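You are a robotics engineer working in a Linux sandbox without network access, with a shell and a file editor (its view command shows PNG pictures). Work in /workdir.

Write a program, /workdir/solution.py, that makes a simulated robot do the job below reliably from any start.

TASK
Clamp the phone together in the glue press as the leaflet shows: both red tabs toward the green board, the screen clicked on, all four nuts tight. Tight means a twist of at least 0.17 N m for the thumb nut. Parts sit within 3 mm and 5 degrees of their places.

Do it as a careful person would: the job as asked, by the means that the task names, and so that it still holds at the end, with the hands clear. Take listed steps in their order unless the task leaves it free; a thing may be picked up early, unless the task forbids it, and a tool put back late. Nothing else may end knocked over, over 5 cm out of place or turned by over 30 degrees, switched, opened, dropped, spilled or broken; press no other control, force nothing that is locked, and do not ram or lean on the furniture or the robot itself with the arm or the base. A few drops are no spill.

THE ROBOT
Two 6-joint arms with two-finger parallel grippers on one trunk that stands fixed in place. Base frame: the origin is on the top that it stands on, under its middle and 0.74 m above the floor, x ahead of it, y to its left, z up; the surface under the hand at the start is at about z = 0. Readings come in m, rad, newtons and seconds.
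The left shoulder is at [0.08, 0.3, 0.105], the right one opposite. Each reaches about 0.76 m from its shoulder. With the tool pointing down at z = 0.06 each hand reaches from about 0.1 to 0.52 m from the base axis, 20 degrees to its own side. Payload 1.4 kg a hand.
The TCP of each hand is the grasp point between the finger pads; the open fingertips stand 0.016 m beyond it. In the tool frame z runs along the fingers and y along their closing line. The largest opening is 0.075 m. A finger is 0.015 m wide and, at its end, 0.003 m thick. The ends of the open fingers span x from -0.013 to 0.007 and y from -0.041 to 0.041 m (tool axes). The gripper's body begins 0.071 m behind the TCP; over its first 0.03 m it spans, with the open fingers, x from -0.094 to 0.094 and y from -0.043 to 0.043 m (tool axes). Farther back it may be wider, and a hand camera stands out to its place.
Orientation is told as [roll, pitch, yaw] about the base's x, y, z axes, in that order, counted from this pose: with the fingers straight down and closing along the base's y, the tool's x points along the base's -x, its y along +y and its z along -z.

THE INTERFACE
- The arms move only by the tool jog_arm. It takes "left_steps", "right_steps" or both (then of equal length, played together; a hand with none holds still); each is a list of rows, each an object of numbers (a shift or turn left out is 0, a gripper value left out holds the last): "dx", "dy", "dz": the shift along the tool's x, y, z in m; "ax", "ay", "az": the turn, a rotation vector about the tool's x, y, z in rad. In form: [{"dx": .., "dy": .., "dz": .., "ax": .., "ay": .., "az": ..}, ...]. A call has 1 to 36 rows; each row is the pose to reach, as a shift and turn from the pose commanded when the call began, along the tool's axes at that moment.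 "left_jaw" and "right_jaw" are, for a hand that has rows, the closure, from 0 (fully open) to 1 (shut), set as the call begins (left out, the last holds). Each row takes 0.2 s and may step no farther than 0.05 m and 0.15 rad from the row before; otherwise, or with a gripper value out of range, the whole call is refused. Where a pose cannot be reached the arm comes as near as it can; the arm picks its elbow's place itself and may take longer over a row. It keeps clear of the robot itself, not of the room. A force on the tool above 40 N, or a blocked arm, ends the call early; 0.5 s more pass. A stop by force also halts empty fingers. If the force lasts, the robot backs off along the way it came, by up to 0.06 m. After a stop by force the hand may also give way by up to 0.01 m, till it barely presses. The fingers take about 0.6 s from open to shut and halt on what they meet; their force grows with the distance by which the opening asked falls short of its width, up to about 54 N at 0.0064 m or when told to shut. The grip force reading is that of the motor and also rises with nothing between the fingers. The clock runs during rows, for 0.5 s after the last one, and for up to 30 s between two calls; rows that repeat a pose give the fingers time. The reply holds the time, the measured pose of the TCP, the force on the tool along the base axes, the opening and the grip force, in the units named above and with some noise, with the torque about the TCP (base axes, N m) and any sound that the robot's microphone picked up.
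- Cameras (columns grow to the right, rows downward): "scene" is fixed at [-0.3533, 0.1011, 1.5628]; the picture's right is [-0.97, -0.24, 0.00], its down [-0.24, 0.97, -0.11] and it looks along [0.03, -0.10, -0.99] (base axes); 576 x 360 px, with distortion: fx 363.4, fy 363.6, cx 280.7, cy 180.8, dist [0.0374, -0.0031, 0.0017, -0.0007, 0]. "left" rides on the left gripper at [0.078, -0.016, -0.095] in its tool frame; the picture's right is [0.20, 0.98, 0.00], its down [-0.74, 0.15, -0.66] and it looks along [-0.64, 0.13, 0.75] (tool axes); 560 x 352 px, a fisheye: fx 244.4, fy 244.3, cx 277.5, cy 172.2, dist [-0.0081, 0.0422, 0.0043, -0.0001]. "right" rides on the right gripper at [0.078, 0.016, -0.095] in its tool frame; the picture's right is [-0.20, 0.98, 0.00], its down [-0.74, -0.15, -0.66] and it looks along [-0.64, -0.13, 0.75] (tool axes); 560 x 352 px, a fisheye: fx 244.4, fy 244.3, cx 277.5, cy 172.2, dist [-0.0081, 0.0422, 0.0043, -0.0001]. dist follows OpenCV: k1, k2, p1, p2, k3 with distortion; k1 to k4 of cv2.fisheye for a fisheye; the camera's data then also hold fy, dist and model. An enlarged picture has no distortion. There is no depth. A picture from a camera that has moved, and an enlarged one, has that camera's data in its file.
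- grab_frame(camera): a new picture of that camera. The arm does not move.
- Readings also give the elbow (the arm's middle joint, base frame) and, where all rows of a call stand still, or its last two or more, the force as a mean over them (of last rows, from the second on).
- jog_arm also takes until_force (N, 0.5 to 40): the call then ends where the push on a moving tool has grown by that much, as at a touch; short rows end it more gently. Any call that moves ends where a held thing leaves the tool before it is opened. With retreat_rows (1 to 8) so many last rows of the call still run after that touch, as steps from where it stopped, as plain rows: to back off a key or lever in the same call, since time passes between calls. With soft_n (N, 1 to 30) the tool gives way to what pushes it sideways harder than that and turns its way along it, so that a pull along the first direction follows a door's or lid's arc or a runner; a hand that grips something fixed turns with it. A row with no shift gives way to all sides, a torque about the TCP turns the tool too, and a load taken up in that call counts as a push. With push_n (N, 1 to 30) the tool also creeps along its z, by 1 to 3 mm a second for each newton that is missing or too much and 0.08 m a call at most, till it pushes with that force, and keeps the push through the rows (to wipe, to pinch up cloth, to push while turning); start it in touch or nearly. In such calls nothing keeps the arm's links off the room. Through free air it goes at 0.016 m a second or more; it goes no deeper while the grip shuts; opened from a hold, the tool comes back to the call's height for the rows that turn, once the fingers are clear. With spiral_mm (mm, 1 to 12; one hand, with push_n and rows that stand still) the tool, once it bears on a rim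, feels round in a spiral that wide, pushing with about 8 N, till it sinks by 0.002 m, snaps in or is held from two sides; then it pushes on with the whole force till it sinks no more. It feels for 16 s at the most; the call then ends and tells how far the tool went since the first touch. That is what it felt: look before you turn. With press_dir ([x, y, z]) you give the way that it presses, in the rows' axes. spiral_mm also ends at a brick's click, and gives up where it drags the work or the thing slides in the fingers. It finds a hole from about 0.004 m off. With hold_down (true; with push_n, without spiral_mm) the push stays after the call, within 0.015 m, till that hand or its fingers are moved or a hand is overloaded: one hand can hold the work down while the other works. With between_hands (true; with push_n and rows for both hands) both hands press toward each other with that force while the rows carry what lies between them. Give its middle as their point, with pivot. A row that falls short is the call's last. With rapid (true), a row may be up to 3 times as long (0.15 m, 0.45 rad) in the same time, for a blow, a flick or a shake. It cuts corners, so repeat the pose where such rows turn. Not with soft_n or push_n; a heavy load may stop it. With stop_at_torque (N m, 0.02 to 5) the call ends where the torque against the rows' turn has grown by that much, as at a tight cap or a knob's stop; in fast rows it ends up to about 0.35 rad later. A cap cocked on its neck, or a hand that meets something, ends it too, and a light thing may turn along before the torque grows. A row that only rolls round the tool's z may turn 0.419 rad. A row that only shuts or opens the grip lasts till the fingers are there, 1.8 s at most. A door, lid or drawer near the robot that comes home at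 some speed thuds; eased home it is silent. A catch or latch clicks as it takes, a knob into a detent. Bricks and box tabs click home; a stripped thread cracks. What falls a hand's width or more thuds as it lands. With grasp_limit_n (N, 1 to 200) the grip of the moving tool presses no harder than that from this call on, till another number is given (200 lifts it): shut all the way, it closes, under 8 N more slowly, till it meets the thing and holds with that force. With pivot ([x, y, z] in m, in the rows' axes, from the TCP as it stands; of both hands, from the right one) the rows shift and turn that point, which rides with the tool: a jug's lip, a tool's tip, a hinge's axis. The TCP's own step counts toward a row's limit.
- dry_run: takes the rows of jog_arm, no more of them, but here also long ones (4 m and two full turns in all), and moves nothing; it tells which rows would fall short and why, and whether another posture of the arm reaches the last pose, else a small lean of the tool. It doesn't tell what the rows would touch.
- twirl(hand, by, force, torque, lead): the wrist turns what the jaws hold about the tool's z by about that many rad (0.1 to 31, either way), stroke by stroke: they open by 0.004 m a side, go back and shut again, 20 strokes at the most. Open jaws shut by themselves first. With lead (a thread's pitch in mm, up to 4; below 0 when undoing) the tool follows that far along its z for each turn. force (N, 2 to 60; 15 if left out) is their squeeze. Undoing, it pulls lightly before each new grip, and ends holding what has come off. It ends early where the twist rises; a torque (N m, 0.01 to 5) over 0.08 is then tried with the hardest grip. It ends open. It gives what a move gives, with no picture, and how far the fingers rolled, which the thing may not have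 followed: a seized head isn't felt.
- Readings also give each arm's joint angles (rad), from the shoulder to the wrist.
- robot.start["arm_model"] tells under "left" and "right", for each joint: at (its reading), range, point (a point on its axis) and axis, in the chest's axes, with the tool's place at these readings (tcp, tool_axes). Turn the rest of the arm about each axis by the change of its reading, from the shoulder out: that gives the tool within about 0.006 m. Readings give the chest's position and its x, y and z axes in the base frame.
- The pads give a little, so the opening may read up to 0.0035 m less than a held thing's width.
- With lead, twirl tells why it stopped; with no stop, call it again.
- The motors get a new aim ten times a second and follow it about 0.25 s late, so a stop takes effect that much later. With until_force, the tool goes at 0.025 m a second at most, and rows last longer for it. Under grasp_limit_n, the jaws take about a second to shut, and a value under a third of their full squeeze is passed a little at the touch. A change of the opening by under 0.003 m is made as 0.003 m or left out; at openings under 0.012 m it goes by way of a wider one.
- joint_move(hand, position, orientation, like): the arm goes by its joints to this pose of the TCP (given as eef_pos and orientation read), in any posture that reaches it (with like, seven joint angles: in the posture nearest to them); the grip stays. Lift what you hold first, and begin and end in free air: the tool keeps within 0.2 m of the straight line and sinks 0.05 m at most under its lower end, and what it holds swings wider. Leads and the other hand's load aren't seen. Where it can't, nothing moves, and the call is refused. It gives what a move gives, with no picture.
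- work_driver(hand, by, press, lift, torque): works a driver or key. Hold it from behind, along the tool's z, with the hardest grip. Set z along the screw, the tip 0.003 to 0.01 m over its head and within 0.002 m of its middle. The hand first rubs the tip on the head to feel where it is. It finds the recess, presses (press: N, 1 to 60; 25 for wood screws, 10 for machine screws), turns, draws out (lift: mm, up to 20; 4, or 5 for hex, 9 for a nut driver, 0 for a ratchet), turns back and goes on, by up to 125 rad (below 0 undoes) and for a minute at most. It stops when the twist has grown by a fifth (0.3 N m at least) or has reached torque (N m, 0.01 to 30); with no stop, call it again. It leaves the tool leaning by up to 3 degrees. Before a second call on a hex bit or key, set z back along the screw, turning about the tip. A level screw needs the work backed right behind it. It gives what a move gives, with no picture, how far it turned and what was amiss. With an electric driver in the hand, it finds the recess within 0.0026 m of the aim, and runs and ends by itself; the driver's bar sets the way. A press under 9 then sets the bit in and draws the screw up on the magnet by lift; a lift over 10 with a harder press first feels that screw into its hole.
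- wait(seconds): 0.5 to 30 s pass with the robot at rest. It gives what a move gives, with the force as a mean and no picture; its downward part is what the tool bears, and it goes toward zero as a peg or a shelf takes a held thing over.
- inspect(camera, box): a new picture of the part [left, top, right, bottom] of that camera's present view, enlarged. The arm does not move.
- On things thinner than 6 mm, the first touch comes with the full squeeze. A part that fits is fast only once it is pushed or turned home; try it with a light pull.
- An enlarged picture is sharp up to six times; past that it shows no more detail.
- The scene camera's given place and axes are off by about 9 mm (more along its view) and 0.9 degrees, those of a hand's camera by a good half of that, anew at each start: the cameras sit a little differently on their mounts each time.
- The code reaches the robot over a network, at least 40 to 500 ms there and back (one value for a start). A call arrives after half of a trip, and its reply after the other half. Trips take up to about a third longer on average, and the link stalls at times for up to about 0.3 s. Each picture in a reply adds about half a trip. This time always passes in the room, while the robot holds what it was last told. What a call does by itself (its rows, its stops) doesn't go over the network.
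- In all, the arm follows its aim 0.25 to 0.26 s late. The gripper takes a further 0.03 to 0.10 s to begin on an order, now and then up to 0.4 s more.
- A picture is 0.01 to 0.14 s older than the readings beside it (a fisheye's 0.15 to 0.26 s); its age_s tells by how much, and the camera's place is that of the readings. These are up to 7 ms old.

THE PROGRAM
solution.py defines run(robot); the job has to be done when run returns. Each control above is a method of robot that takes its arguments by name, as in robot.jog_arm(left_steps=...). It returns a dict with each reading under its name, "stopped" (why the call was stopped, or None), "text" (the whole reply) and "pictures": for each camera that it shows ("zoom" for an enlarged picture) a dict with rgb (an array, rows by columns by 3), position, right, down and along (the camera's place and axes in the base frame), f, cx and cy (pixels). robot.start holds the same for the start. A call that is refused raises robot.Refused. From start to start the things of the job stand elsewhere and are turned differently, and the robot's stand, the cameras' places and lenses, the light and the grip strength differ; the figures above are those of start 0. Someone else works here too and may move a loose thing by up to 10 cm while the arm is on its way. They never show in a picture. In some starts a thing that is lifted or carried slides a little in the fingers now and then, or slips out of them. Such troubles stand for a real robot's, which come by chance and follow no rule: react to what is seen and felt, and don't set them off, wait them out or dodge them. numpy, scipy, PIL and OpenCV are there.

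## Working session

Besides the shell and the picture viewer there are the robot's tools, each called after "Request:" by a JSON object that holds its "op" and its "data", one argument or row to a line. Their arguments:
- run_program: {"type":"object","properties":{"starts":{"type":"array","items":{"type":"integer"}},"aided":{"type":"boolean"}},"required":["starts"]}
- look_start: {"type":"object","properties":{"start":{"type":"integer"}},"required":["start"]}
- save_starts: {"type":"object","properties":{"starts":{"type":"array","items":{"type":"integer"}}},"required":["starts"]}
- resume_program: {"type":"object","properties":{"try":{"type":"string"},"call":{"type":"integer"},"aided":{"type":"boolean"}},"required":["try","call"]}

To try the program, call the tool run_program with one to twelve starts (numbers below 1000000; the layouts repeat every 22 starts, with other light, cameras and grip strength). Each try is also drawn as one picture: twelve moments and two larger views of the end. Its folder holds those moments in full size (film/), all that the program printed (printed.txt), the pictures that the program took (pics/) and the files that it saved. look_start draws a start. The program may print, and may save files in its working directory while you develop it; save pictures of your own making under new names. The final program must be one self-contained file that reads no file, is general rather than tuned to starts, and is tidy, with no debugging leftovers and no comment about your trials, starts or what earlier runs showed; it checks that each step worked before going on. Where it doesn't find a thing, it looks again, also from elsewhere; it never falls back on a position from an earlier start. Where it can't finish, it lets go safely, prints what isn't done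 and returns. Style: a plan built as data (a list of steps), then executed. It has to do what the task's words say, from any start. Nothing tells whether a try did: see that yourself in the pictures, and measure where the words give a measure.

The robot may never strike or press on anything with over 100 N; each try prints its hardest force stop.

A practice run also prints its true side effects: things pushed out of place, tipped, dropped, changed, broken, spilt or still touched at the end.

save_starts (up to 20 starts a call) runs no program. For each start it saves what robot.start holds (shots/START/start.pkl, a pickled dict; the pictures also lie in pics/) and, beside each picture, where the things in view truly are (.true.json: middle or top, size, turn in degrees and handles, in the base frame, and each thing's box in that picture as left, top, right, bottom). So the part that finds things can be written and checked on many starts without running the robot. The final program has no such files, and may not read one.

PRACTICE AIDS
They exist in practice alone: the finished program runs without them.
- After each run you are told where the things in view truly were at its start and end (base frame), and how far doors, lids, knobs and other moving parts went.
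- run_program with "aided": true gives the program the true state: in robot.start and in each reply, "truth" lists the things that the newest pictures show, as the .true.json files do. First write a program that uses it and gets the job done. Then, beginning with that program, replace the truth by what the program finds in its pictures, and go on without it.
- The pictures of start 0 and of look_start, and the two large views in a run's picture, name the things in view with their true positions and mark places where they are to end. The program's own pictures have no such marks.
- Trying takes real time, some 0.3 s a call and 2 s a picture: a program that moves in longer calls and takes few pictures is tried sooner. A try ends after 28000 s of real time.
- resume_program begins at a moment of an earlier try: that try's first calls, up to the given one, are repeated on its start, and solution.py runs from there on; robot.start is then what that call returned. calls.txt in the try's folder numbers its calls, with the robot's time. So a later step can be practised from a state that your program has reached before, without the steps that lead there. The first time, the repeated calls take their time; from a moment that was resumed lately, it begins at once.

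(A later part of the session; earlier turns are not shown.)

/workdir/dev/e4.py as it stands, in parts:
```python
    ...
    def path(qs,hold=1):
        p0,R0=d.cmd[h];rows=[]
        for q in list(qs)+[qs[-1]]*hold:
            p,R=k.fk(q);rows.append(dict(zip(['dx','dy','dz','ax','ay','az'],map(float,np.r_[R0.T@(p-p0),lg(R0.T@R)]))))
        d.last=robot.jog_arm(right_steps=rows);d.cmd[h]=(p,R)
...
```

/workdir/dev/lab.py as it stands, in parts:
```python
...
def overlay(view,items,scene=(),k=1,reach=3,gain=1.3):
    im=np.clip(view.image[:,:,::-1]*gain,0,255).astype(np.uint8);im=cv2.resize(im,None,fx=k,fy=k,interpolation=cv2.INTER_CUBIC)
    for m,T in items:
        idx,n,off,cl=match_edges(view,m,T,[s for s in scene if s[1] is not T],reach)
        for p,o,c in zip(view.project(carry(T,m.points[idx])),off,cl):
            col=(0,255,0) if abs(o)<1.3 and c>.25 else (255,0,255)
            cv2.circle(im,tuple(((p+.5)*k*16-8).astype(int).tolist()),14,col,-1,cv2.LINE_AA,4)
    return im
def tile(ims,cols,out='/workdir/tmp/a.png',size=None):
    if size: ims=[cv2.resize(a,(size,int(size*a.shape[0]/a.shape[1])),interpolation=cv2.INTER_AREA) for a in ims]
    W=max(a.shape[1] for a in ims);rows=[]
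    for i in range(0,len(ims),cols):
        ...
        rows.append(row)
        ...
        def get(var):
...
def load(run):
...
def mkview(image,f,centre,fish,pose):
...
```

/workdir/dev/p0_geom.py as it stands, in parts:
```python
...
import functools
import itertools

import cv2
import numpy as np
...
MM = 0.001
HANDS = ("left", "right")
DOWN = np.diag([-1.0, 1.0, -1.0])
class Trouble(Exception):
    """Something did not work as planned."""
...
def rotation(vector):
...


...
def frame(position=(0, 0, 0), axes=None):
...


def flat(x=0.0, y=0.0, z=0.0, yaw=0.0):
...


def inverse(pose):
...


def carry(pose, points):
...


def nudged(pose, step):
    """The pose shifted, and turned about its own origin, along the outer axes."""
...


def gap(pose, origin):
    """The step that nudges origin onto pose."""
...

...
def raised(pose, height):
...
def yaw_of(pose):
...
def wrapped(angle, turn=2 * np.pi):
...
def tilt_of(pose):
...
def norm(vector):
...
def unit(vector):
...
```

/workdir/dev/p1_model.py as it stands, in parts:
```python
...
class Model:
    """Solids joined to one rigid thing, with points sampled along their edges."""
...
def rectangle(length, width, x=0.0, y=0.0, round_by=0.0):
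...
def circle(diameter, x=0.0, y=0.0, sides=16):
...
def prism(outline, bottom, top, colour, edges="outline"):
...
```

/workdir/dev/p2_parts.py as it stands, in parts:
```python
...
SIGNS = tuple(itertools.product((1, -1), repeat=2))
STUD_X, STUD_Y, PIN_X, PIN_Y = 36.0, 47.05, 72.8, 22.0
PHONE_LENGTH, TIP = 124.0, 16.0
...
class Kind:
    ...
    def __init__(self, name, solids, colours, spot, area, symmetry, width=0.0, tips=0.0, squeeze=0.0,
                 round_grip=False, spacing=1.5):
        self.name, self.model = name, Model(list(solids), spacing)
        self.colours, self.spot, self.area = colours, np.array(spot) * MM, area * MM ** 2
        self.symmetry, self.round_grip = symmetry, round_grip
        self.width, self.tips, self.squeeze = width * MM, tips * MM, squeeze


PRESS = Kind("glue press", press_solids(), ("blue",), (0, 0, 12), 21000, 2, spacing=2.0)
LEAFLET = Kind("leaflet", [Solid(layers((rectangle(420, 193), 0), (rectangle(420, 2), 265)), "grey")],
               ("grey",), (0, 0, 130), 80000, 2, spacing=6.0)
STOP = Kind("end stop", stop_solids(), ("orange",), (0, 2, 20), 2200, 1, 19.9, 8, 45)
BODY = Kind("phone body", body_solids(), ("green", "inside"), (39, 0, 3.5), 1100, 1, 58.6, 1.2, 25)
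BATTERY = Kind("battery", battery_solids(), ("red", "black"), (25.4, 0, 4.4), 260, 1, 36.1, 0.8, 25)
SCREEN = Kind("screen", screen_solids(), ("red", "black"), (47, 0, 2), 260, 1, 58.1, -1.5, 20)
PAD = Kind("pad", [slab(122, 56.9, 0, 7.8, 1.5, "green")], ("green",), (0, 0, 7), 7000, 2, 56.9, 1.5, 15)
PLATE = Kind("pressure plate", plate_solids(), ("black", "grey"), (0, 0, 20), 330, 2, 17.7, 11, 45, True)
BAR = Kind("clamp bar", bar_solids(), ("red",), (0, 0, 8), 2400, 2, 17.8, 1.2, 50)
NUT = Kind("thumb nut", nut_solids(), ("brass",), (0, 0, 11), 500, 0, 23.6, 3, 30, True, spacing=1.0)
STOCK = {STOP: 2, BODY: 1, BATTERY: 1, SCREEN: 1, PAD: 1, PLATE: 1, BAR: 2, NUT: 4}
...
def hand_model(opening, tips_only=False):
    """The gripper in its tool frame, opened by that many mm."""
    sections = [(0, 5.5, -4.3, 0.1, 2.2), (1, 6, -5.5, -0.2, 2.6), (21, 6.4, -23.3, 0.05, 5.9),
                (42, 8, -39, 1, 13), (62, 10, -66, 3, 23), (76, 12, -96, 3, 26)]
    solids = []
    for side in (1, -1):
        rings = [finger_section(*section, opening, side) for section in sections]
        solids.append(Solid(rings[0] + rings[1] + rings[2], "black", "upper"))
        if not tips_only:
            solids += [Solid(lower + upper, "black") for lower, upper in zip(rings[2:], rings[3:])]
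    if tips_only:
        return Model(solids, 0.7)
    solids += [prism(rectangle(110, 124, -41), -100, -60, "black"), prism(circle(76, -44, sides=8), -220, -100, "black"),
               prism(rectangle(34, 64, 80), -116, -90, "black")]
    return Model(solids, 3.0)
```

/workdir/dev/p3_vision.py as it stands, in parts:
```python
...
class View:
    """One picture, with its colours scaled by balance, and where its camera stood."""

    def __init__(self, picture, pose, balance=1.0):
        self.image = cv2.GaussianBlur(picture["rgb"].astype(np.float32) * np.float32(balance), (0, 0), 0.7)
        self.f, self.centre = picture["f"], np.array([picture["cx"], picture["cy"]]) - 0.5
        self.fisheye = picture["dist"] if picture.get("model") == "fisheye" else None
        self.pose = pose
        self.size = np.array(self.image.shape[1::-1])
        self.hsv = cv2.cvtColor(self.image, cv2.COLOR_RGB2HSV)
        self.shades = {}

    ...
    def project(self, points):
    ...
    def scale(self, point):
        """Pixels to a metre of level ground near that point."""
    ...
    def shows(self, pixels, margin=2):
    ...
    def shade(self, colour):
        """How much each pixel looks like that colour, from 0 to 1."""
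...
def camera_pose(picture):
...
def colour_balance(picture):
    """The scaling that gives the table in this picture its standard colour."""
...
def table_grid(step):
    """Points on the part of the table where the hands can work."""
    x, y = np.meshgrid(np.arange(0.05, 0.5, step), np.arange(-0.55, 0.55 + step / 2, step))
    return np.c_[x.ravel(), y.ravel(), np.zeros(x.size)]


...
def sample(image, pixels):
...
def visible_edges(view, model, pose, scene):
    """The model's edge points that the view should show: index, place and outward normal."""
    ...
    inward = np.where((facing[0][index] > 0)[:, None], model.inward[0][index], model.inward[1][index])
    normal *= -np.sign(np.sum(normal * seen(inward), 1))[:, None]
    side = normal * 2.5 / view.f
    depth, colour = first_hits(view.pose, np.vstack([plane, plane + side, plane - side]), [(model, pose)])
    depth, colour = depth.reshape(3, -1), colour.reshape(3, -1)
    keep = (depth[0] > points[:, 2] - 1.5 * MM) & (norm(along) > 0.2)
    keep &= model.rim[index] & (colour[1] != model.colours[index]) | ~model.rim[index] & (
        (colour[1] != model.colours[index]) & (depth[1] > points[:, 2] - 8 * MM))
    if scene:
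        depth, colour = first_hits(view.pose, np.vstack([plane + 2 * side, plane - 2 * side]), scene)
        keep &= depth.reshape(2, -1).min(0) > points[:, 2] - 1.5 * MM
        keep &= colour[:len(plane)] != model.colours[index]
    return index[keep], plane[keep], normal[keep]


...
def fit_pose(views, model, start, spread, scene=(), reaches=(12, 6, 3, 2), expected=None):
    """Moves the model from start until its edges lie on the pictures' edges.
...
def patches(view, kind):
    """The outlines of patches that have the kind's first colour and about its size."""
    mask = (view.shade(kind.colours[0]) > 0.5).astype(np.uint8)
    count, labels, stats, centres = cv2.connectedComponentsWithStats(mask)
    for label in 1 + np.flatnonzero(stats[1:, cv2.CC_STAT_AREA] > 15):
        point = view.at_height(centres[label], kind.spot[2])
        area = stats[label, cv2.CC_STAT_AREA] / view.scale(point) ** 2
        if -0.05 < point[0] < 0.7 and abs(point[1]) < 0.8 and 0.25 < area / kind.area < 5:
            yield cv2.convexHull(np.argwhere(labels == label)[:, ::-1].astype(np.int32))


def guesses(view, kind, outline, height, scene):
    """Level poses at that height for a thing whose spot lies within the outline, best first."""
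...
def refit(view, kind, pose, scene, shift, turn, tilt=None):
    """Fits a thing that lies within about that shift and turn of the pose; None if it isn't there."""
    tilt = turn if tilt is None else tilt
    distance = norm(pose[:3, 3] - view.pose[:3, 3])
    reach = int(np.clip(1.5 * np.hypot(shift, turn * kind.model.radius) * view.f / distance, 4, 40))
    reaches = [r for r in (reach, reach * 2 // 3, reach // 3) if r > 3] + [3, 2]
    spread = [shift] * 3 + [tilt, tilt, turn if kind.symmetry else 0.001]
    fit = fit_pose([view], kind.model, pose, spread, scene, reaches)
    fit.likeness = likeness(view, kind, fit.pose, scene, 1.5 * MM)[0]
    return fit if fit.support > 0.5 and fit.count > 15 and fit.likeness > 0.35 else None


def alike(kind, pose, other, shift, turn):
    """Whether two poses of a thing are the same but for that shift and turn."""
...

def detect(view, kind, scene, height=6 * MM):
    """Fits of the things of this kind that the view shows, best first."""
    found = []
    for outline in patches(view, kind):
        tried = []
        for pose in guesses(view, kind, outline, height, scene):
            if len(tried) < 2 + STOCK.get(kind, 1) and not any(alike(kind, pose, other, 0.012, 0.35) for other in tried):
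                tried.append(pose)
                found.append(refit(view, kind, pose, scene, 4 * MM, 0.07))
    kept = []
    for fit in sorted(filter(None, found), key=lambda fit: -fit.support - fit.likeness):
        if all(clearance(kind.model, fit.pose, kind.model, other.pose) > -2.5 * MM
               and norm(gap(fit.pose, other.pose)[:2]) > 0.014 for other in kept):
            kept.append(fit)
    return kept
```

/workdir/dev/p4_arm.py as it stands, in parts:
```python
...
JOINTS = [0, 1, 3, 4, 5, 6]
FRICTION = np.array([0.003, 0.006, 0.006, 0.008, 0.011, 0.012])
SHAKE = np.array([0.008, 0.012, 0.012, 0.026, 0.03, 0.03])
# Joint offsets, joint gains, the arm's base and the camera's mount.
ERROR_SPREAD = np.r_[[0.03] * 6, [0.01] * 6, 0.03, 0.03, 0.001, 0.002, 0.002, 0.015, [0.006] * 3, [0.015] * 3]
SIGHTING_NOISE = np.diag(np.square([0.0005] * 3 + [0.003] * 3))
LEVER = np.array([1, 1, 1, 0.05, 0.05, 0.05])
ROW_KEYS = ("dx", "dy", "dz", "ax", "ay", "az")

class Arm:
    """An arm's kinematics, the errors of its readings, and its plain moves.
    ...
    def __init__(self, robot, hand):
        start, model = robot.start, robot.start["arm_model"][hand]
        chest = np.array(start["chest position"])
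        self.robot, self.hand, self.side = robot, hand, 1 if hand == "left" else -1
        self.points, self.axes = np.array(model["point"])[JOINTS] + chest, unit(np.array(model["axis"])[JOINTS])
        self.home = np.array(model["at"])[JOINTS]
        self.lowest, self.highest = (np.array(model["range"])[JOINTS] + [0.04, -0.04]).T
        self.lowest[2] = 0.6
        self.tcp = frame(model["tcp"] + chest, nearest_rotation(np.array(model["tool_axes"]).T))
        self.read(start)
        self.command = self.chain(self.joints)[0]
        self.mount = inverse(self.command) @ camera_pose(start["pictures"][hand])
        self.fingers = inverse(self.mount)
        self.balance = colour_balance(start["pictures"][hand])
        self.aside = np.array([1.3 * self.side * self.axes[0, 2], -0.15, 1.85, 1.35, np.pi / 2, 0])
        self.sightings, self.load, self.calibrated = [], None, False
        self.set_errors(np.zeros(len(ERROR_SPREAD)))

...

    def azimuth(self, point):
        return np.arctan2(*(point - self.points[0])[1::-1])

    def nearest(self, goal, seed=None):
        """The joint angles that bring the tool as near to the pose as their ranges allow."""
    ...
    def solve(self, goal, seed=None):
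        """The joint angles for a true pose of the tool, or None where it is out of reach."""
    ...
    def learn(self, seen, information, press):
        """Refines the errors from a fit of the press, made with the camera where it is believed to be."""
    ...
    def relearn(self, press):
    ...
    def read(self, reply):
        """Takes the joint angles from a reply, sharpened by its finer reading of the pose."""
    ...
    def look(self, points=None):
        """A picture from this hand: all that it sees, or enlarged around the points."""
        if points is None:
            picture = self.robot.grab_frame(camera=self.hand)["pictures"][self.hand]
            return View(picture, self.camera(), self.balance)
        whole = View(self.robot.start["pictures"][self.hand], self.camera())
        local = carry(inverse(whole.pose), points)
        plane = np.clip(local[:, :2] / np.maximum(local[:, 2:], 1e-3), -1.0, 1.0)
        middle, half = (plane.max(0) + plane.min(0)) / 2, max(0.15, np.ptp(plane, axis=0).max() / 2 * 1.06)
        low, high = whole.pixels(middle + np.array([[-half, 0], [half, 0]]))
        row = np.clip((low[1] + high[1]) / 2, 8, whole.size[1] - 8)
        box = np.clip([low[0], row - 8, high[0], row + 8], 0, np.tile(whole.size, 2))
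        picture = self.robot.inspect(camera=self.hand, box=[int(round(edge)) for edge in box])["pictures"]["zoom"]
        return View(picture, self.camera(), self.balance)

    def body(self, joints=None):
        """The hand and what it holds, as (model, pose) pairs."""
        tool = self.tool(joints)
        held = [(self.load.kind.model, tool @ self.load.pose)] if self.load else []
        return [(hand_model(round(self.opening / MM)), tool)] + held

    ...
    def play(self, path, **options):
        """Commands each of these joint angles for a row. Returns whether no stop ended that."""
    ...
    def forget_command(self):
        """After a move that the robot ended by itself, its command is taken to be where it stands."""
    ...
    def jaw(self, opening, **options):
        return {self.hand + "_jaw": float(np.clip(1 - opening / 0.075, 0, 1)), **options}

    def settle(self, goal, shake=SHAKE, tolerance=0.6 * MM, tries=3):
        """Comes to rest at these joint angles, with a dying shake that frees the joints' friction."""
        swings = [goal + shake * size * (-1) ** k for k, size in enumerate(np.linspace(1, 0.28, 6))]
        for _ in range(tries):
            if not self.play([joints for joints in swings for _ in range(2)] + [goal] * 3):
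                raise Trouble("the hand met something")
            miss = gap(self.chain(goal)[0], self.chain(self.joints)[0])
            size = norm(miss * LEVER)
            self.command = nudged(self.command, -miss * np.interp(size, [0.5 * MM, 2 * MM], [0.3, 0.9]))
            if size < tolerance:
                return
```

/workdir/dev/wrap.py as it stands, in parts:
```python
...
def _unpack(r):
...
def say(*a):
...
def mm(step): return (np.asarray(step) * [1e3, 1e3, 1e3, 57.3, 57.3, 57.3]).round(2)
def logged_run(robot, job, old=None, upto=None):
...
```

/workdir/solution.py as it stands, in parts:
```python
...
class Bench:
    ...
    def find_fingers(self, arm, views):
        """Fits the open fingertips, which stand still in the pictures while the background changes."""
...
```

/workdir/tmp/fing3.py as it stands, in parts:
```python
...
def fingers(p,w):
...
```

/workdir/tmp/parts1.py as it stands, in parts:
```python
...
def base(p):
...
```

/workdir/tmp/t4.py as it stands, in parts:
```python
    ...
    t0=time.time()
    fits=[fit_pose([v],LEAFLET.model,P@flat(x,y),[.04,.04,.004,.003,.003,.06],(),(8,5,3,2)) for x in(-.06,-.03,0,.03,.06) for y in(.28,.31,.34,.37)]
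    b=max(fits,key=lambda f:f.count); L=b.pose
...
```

View /workdir/tmp/a.png

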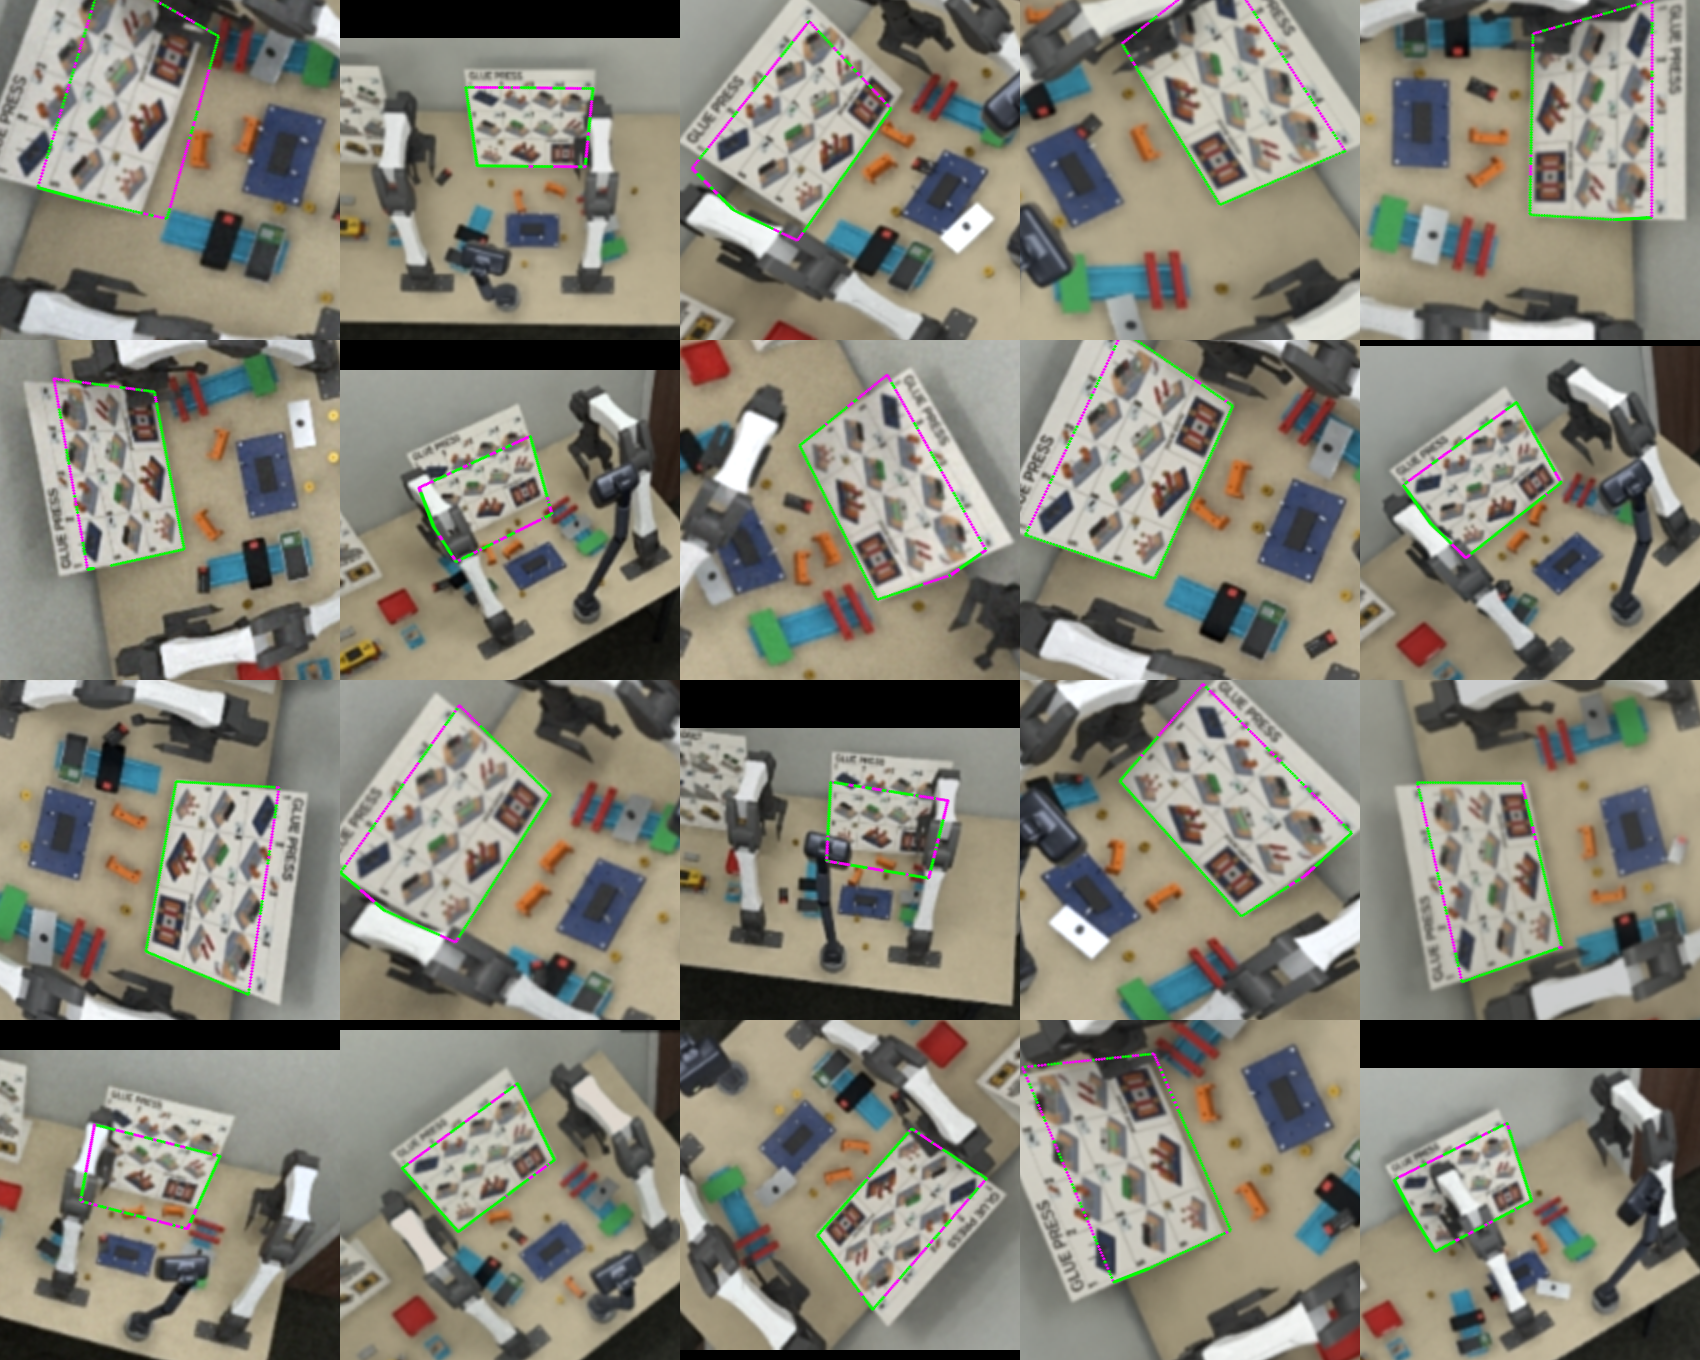

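```bash
cd /workdir && sed -i 's/(rectangle(420, 2), 265)/(rectangle(420, 2, y=39), 265)/' dev/p2_parts.py && sed -i 's/for y in(.28,.31,.34,.37)/for y in(.28,.31,.34,.37,.40)/' tmp/t4.py && python tmp/t4.py
```

```text
0 163 0.78 [  4.72 385.02  -0.89   0.07  -0.02  -0.73] [163, 163, 148, 148, 147, 147, 144, 137] 0.24
1 177 0.74 [ -2.27 363.71  -2.83   0.05   0.    -1.69] [177, 172, 172, 171, 167, 167, 161, 161] 0.25
2 211 0.79 [ -7.61 364.39  -7.65   0.08  -0.06   2.35] [211, 208, 208, 208, 208, 208, 208, 208] 0.26
3 154 0.64 [ -8.54 358.82  -2.56   0.02   0.03  -1.55] [154, 154, 153, 153, 152, 152, 120, 120] 0.25
4 193 0.72 [ -3.83 352.58   1.68   0.05   0.08  -2.08] [193, 192, 190, 190, 187, 183, 181, 154] 0.25
5 230 0.86 [ 58.93 346.67  -2.1    0.24  -0.06   2.02] [230, 228, 228, 227, 227, 184, 165, 164] 0.24
6 181 0.68 [-32.4  358.66   5.77  -0.03  -0.05   6.57] [181, 175, 174, 174, 174, 173, 173, 173] 0.25
7 191 0.72 [-18.01 343.65  -2.04  -0.03   0.08   0.69] [191, 191, 191, 191, 190, 190, 190, 189] 0.25
8 187 0.78 [ -3.75 353.46   9.57   0.02  -0.13   0.09] [187, 187, 187, 186, 186, 186, 167, 149] 0.25
9 196 0.73 [ -0.41 368.03  -6.09   0.05  -0.05   0.9 ] [196, 196, 196, 196, 195, 195, 195, 195] 0.25
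10 183 0.76 [ 12.55 346.82   6.41   0.03   0.03  -0.16] [183, 181, 181, 181, 181, 181, 180, 162] 0.23
11 185 0.69 [ -7.73 357.35   2.32  -0.03  -0.07   1.25] [185, 184, 182, 182, 181, 181, 179, 178] 0.25
12 161 0.6 [-55.56 355.07  -1.41   0.02   0.03  -2.57] [161, 156, 156, 156, 150, 150, 150, 149] 0.23
13 210 0.79 [ -5.87 358.85  -1.38  -0.1    0.05   0.58] [210, 209, 208, 208, 208, 208, 208, 208] 0.24
14 179 0.75 [ -6.32 331.96   5.44   0.03  -0.07  -3.06] [179, 178, 178, 178, 177, 177, 176, 176] 0.22
15 155 0.65 [-51.11 354.03  -0.92   0.01  -0.01   5.05] [155, 154, 153, 153, 153, 151, 151, 149] 0.19
16 194 0.81 [-12.27 353.3    7.32  -0.09  -0.05   0.64] [194, 193, 193, 192, 191, 189, 188, 188] 0.16
17 166 0.69 [-53.09 322.9    4.09   0.07  -0.04   0.98] [166, 163, 163, 163, 157, 157, 156, 156] 0.28
18 201 0.75 [ 10.73 339.05   2.12   0.04  -0.12  -1.55] [201, 200, 199, 199, 199, 198, 165, 164] 0.16
19 238 0.89 [  4.49 363.84   5.27  -0.06  -0.06   2.29] [238, 237, 237, 237, 236, 212, 210, 210] 0.16
```

```bash
cd /workdir && cat > tmp/t5.py <<'EOF'
import sys; sys.path.insert(0,'/workdir/dev'); from lab import *; import lab
ims=[]
for s in (12,9):
  V,P=pickle.load(open('/workdir/tmp/sv%d.pkl'%s,'rb'))
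  for part in (V[:7],V[7:]):
    views=[mkview(*a[:5]) for a in part]
    t0=time.time()
    fits=[fit_pose(views,LEAFLET.model,P@flat(x,y),[.04,.04,.002,.003,.003,.06],(),(24,14,8,4,2)) for x in(-.05,0,.05) for y in(.32,.35,.38)]
    b=max(fits,key=lambda f:f.count); L=b.pose
    print(s,b.count,round(b.support,2),L[:3,3],lab.mm(gap(inverse(P)@L,np.eye(4))),sorted(f.count for f in fits)[::-1][:8],round(time.time()-t0,2))
    ims+=[overlay(v,[(LEAFLET.model,L)],gain=1.0) for v in views[:3]]
tile(ims,3)
EOF
python tmp/t5.py
```

```text
12 662 0.59 [ 0.5984 -0.1368  0.0029] [ 32.92 337.55   2.91  -0.67   0.09   2.21] [662, 660, 658, 658, 609, 467, 455, 436] 0.61
12 573 0.61 [ 0.5978 -0.136   0.0018] [ 32.11 336.89   1.84  -0.69  -0.24   1.92] [573, 572, 571, 567, 352, 351, 350, 349] 0.45
9 449 0.5 [0.6326 0.0082 0.0022] [ -0.14 351.61   2.2   -0.21   0.01   0.38] [449, 447, 446, 444, 403, 400, 398, 378] 0.46
9 485 0.54 [0.6305 0.0076 0.0043] [  0.44 349.51   4.35  -0.14  -0.06  -0.41] [485, 480, 479, 325, 325, 325, 325, 274] 0.44
```

View /workdir/tmp/a.png

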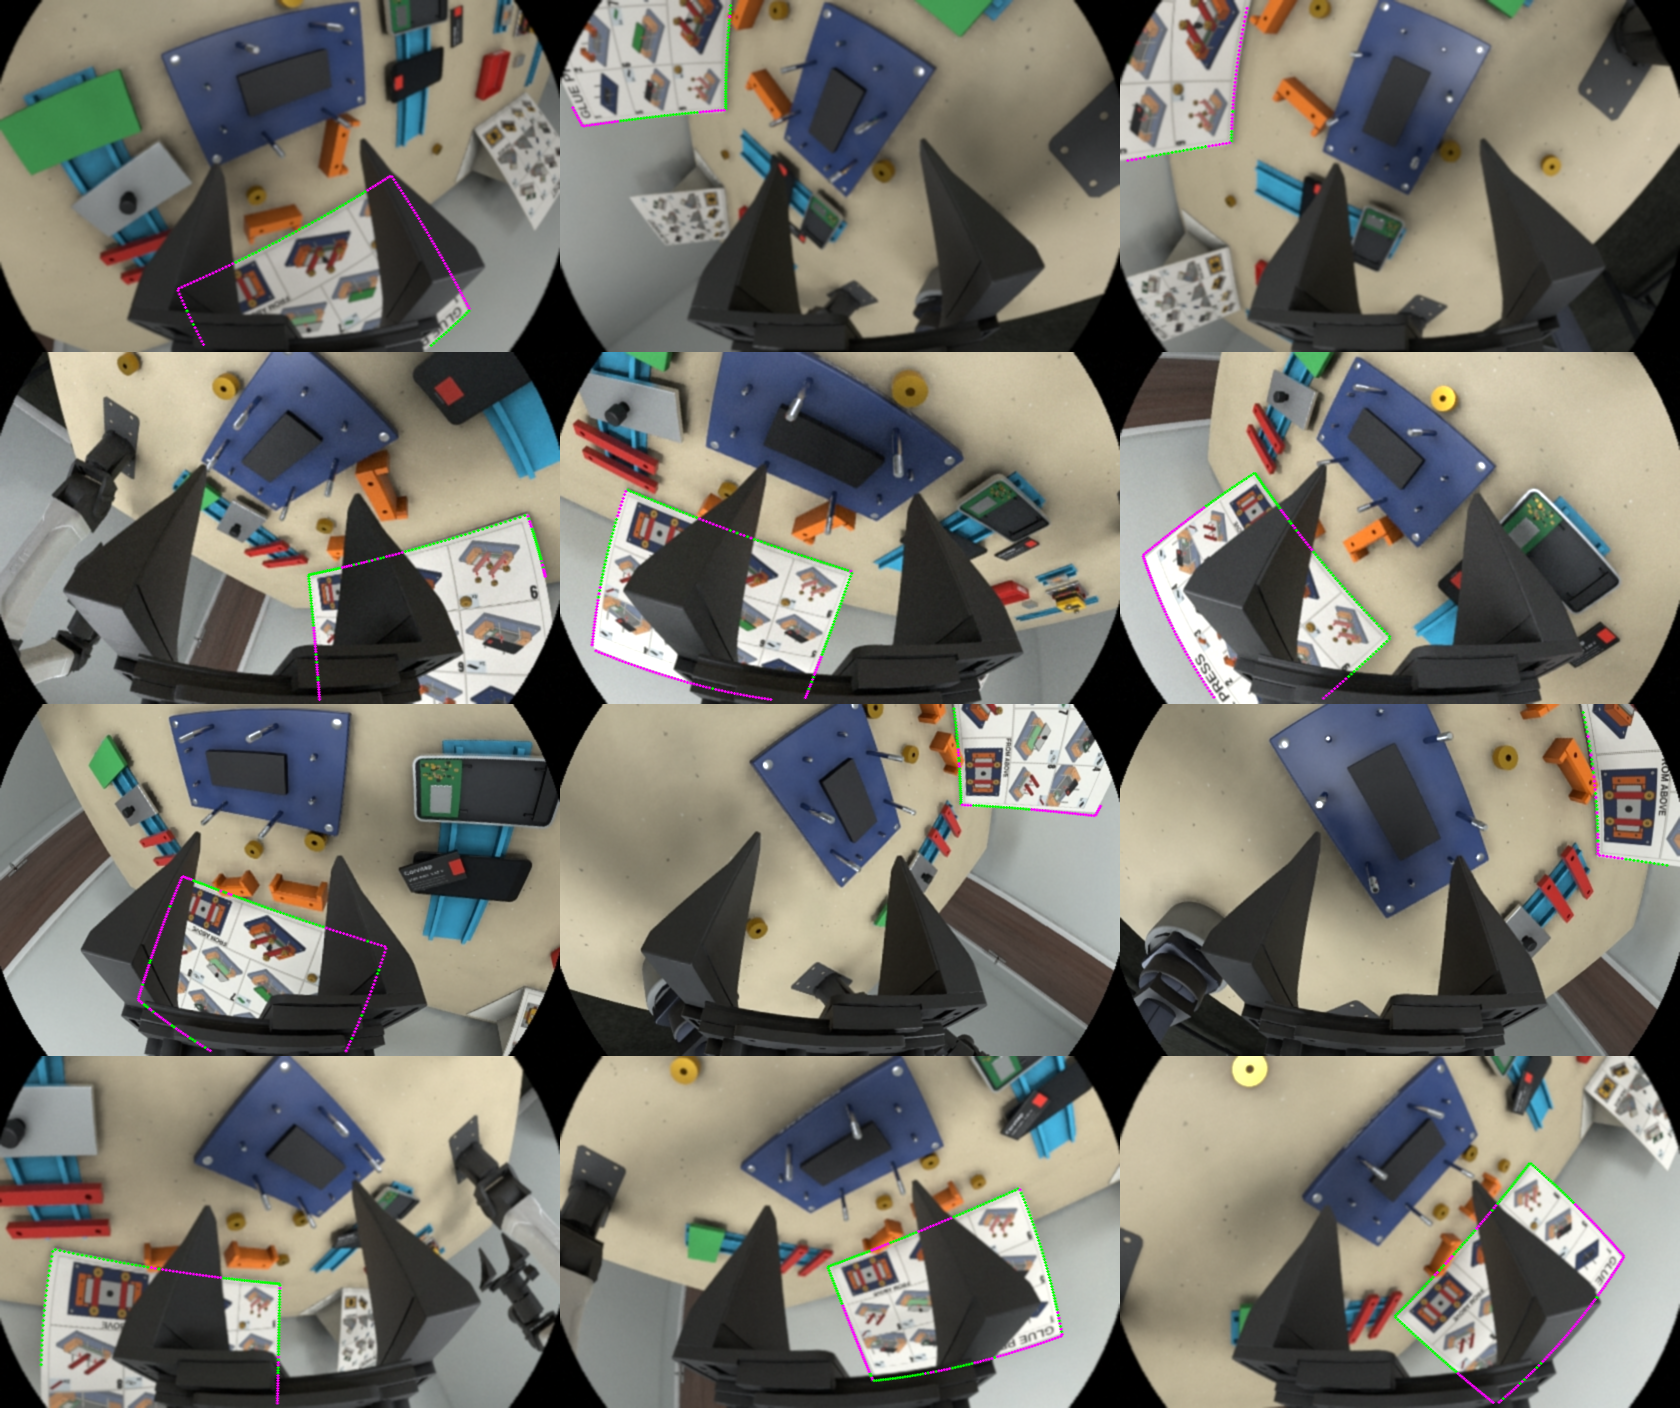

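```bash
cd /workdir && python - <<'EOF'
import re
def sub(path, a, b, n=1):
    s=open(path).read(); assert a in s, (path,a); open(path,'w').write(s.replace(a,b) if n==0 else s.replace(a,b,n))
# ---- parts
sub('dev/p2_parts.py','''    solids += [prism(rectangle(110, 124, -41), -100, -60, "black"), prism(circle(76, -44, sides=8), -220, -100, "black"),
               prism(rectangle(34, 64, 80), -116, -90, "black")]''','''    solids += [prism(rectangle(110, 124, -41), -100, -60, "black"), prism(rectangle(34, 64, 80), -116, -90, "black"),
               prism(circle(76, -44, sides=8), -150, -100, "black"), prism(circle(140, -44, sides=8), -280, -150, "black")]''')
sub('dev/p2_parts.py','''        self.width, self.tips, self.squeeze = width * MM, tips * MM, squeeze
''','''        self.width, self.tips, self.squeeze = width * MM, tips * MM, squeeze
        self.patch = np.vstack([solid.corners for solid in self.model.solids if solid.colour == colours[0]])
''')
# ---- vision
sub('dev/p3_vision.py','''    """One picture, with its colours scaled by balance, and where its camera stood."""

    def __init__(self, picture, pose, balance=1.0):''','''    """One picture, with its colours scaled by balance, where its camera stood, and what rides on that."""

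    def __init__(self, picture, pose, balance=1.0, riders=()):''')
sub('dev/p3_vision.py','''        self.pose = pose
        self.size''','''        self.pose, self.riders = pose, riders
        self.size''')
sub('dev/p3_vision.py','''    if scene:
        depth, colour = first_hits''','''    scene = [*scene, *((rider, view.pose @ place) for rider, place in view.riders)]
    if scene:
        depth, colour = first_hits''')
sub('dev/p3_vision.py','''    return fit if fit.support > 0.5''','''    sharpness = min(1, view.scale(fit.pose[:3, 3]) * MM / 1.2)
    fit.merit = fit.count * (fit.support - 0.4) * fit.likeness * sharpness
    return fit if fit.support > 0.5''')
s=open('dev/p3_vision.py').read()
s=s[:s.index('def detect(')]+'''def plainly_shows(view, kind, pose, scene):
    """Whether a thing in that pose would show large enough, from above, and mostly uncovered."""
    middle = carry(pose, kind.model.middle)
    if not view.shows(view.project(carry(pose, kind.spot)), 8) or unit(view.pose[:3, 3] - middle)[2] < 0.6:
        return False
    edges = len(visible_edges(view, kind.model, pose, scene)[0])
    return view.scale(middle) * MM > 0.7 and edges > 0.15 * len(kind.model.points)


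def detect(view, kind, scene, height=6 * MM):
    """Fits of the things of this kind that the view may show, best first."""
    found = []
    for outline in patches(view, kind):
        tried = []
        for pose in guesses(view, kind, outline, height, scene):
            if len(tried) < 2 + STOCK.get(kind, 1) and not any(alike(kind, pose, other, 0.012, 0.35) for other in tried):
                tried.append(pose)
                found.append(refit(view, kind, pose, scene, 5 * MM, 0.07))
    return sorted(filter(None, found), key=lambda fit: -fit.merit)
'''
open('dev/p3_vision.py','w').write(s)
sub('dev/p3_vision.py','-0.05 < point[0] < 0.7 and abs(point[1]) < 0.8 and','-0.05 < point[0] < 0.62 and abs(point[1]) < 0.6 and')
sub('dev/p3_vision.py','x, y = np.meshgrid(np.arange(0.05, 0.5, step), np.arange(-0.55, 0.55 + step / 2, step))','x, y = np.meshgrid(np.arange(0.0, 0.55, step), np.arange(-0.54, 0.54, step))')
# ---- arm
sub('dev/p4_arm.py','[0.006] * 3, [0.015] * 3]','0.006, 0.006, 0.009, [0.012] * 3]')
sub('dev/p4_arm.py','FRICTION = np.array([0.003, 0.006, 0.006, 0.008, 0.011, 0.012])','FRICTION = np.array([0.002, 0.0045, 0.003, 0.007, 0.01, 0.008])')
sub('dev/p4_arm.py','''        self.aside = np.array([1.3 * self.side * self.axes[0, 2], -0.15, 1.85, 1.35, np.pi / 2, 0])
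        self.sightings, self.load, self.calibrated = [], None, False''','''        self.sightings, self.calibrated, self.parked = [], False, False
        self.load, self.grip = None, None''')
sub('dev/p4_arm.py','''        if points is None:
            picture = self.robot.grab_frame(camera=self.hand)["pictures"][self.hand]
            return View(picture, self.camera(), self.balance)''','''        riders = [(hand_model(round(self.opening / MM)), self.fingers)]
        if points is None:
            picture = self.robot.grab_frame(camera=self.hand)["pictures"][self.hand]
            return View(picture, self.camera(), self.balance, riders)''')
sub('dev/p4_arm.py','''["pictures"]["zoom"]
        return View(picture, self.camera(), self.balance)''','''["pictures"]["zoom"]
        return View(picture, self.camera(), self.balance, riders)''')
sub('dev/p4_arm.py','tool @ self.load.pose)]','tool @ self.grip)]')
sub('dev/p4_arm.py','''    def settle(self, goal''','''    def lead(self, goal, start=None):
        """The command that brings each joint from start to the goal in spite of its friction."""
        return goal + FRICTION * np.clip((goal - (self.joints if start is None else start)) / 0.002, -1, 1)

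    def glide(self, goal, stride=3 * MM, **options):
        """Goes slowly and straight to these joint angles. Returns the tool's remaining gap to them."""
        count = int(norm(gap(self.tool(goal), self.tool()) * LEVER) / stride) + 1
        end = self.lead(goal)
        self.play([end + (self.joints - goal) * (count - k - 1) / count for k in range(count)] + [end] * 2, **options)
        return gap(self.tool(goal), self.tool())

    def shift_jaws(self, opening, **options):
        """Opens or shuts the fingers while the arm holds its command."""
        self.read(self.robot.jog_arm(**{self.hand + "_steps": [{"dz": 0.0}] * 2}, **self.jaw(opening, **options)))

    def settle(self, goal''')
EOF
cat > dev/p5_bench.py <<'EOF'
# ---------------------------------------------------------------- the bench: what lies where

CRUISE, CELL = 0.082, 0.003
TRUNK = Model([prism(circle(80, -30, sides=12), 0, 600, "black"), prism(circle(110, -30, sides=12), 0, 50, "black"),
               *(prism(circle(130, 60, y, sides=12), 0, 130, "black") for y in (300, -300))], 8.0)
WALL = Model([prism(rectangle(3000, 200, y=200), 0, 900, "grey", "none")])


class Thing:
    """A part and its pose, with the merit of the picture that gave it. Once in its place, it is done."""

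    def __init__(self, kind, pose, merit=0.0):
        self.kind, self.pose, self.merit, self.done = kind, pose, merit, False

    def clearance(self, model, pose):
        return clearance(model, pose, self.kind.model, self.pose)

    def rivals(self, other):
        """Whether the two claim the same patch of colour, or the same room."""
        for first, second in ((self, other), (other, self)):
            spot = carry(inverse(second.pose) @ first.pose, first.kind.spot)[:2]
            low, high = second.kind.patch[:, :2].min(0), second.kind.patch[:, :2].max(0)
            if first.kind.colours[0] == second.kind.colours[0] and np.all((spot > low - 6 * MM) & (spot < high + 6 * MM)):
                return True
        return self.kind is other.kind and self.clearance(other.kind.model, other.pose) < -3 * MM


class Bench:
    """Both arms, and what is known about the things on the table."""

    def __init__(self, robot):
        self.robot = robot
        self.arms = [Arm(robot, hand) for hand in HANDS]
        self.press, self.leaflet, self.things = None, None, []
        self.cells = table_grid(CELL)
        self.bare, self.watched = np.zeros(len(self.cells), bool), np.zeros(len(self.cells), bool)

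    def scene(self, *left_out):
        """All that is known to be on the table or in a hand, as (model, pose) pairs."""
        for arm in self.arms:
            if arm.load:
                arm.load.pose = arm.tool() @ arm.grip
        return [(thing.kind.model, thing.pose) for thing in (self.press, self.leaflet, *self.things)
                if thing not in left_out]

    def loose(self, kind=None):
        held = [arm.load for arm in self.arms]
        return [thing for thing in self.things if not thing.done and thing not in held and kind in (None, thing.kind)]

    # Getting about

    def room(self, arm, joints):
        """How far the hand and its load keep from the tall things and from the arm's own upper part."""
        tall = [(TRUNK, np.eye(4)), (LEAFLET.model, self.leaflet.pose), (WALL, self.leaflet.pose)]
        tall += [other.body()[0] for other in self.arms if other is not arm and other.parked]
        body = arm.body(joints)
        shoulder, elbow = arm.upper_arm(joints)
        points = carry(body[0][1], body[0][0].shell) - shoulder
        along = np.clip(points @ (elbow - shoulder) / norm(elbow - shoulder) ** 2, 0, 1)
        own = norm(points - along[:, None] * (elbow - shoulder)).min() - 0.03
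        return min(own, *(clearance(*part, *other) for part in body for other in tall))

    def aloft(self, arm, joints, height=CRUISE):
        """The joint angles that lift the hand straight up until all of it is at that height."""
        for _ in range(3):
            lack = height - min(carry(pose, model.corners)[:, 2].min() for model, pose in arm.body(joints))
            if lack < MM:
                break
            joints = arm.nearest(raised(arm.tool(joints), lack), joints)
        return joints

    def route(self, arm, goal):
        """Joint angles that lead up, across and down to the goal, clear of the tall things."""
        first, last = self.aloft(arm, arm.joints), self.aloft(arm, goal)
        wanted = min(0.02, self.room(arm, first) - 2 * MM, self.room(arm, last) - 2 * MM)

        def moved(joints, radius):
            tool = arm.tool(joints)
            outward = np.r_[tool[:2, 3] - arm.points[0, :2], 0]
            return arm.nearest(frame(unit(outward) * radius - outward) @ tool, joints)

        best = None
        for vias in ([], *([moved(first, radius), moved(last, radius)] for radius in (0.32, 0.24, 0.19))):
            corners = [first, *vias, last]
            across = [self.aloft(arm, joints) for a, b in zip(corners, corners[1:]) for joints in between(arm, a, b)]
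            room = min(self.room(arm, joints) for joints in across)
            if best is None or room > best[0]:
                best = room, across
            if room >= wanted:
                break
        if norm(gap(arm.tool(goal), arm.tool()) * [1, 1, 0, 0.05, 0.05, 0.05]) < 0.008:
            return between(arm, arm.joints, goal, 0.02)
        return straight(arm, arm.joints, first) + best[1] + straight(arm, last, goal)

    def travel(self, arm, goal, **options):
        """Takes the hand to these joint angles, with the other arm out of the way."""
        for other in self.arms:
            if other is not arm:
                self.park(other)
        self.drive(arm, goal, **options)

    def drive(self, arm, goal, **options):
        arm.parked = False
        for _ in range(2):
            path = [arm.joints] + self.route(arm, goal)
            arrived = arm.play([arm.lead(b, a) for a, b in zip(path, path[1:])] + [arm.lead(goal, path[-2])] * 3, **options)
            self.check_load(arm)
            if arrived and norm(gap(arm.tool(goal), arm.tool()) * LEVER) < 0.012:
                return
            arm.forget_command()
        raise Trouble(f"the {arm.hand} arm did not get through")

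    def check_load(self, arm):
        if arm.load and not -5 * MM < arm.opening - arm.load.kind.width < 4 * MM:
            arm.load.pose, arm.load.merit = flat(*(arm.tool() @ arm.grip)[:2, 3]), 0.0
            name, arm.load = arm.load.kind.name, None
            raise Trouble(f"the {name} is not in the fingers")

    def park(self, arm):
        """Draws the arm in and swings it outward as far as there is room."""
        if not arm.parked:
            poses = [np.array([swing * arm.side * arm.axes[0, 2], -0.2, 1.9, 1.35, np.pi / 2, 0])
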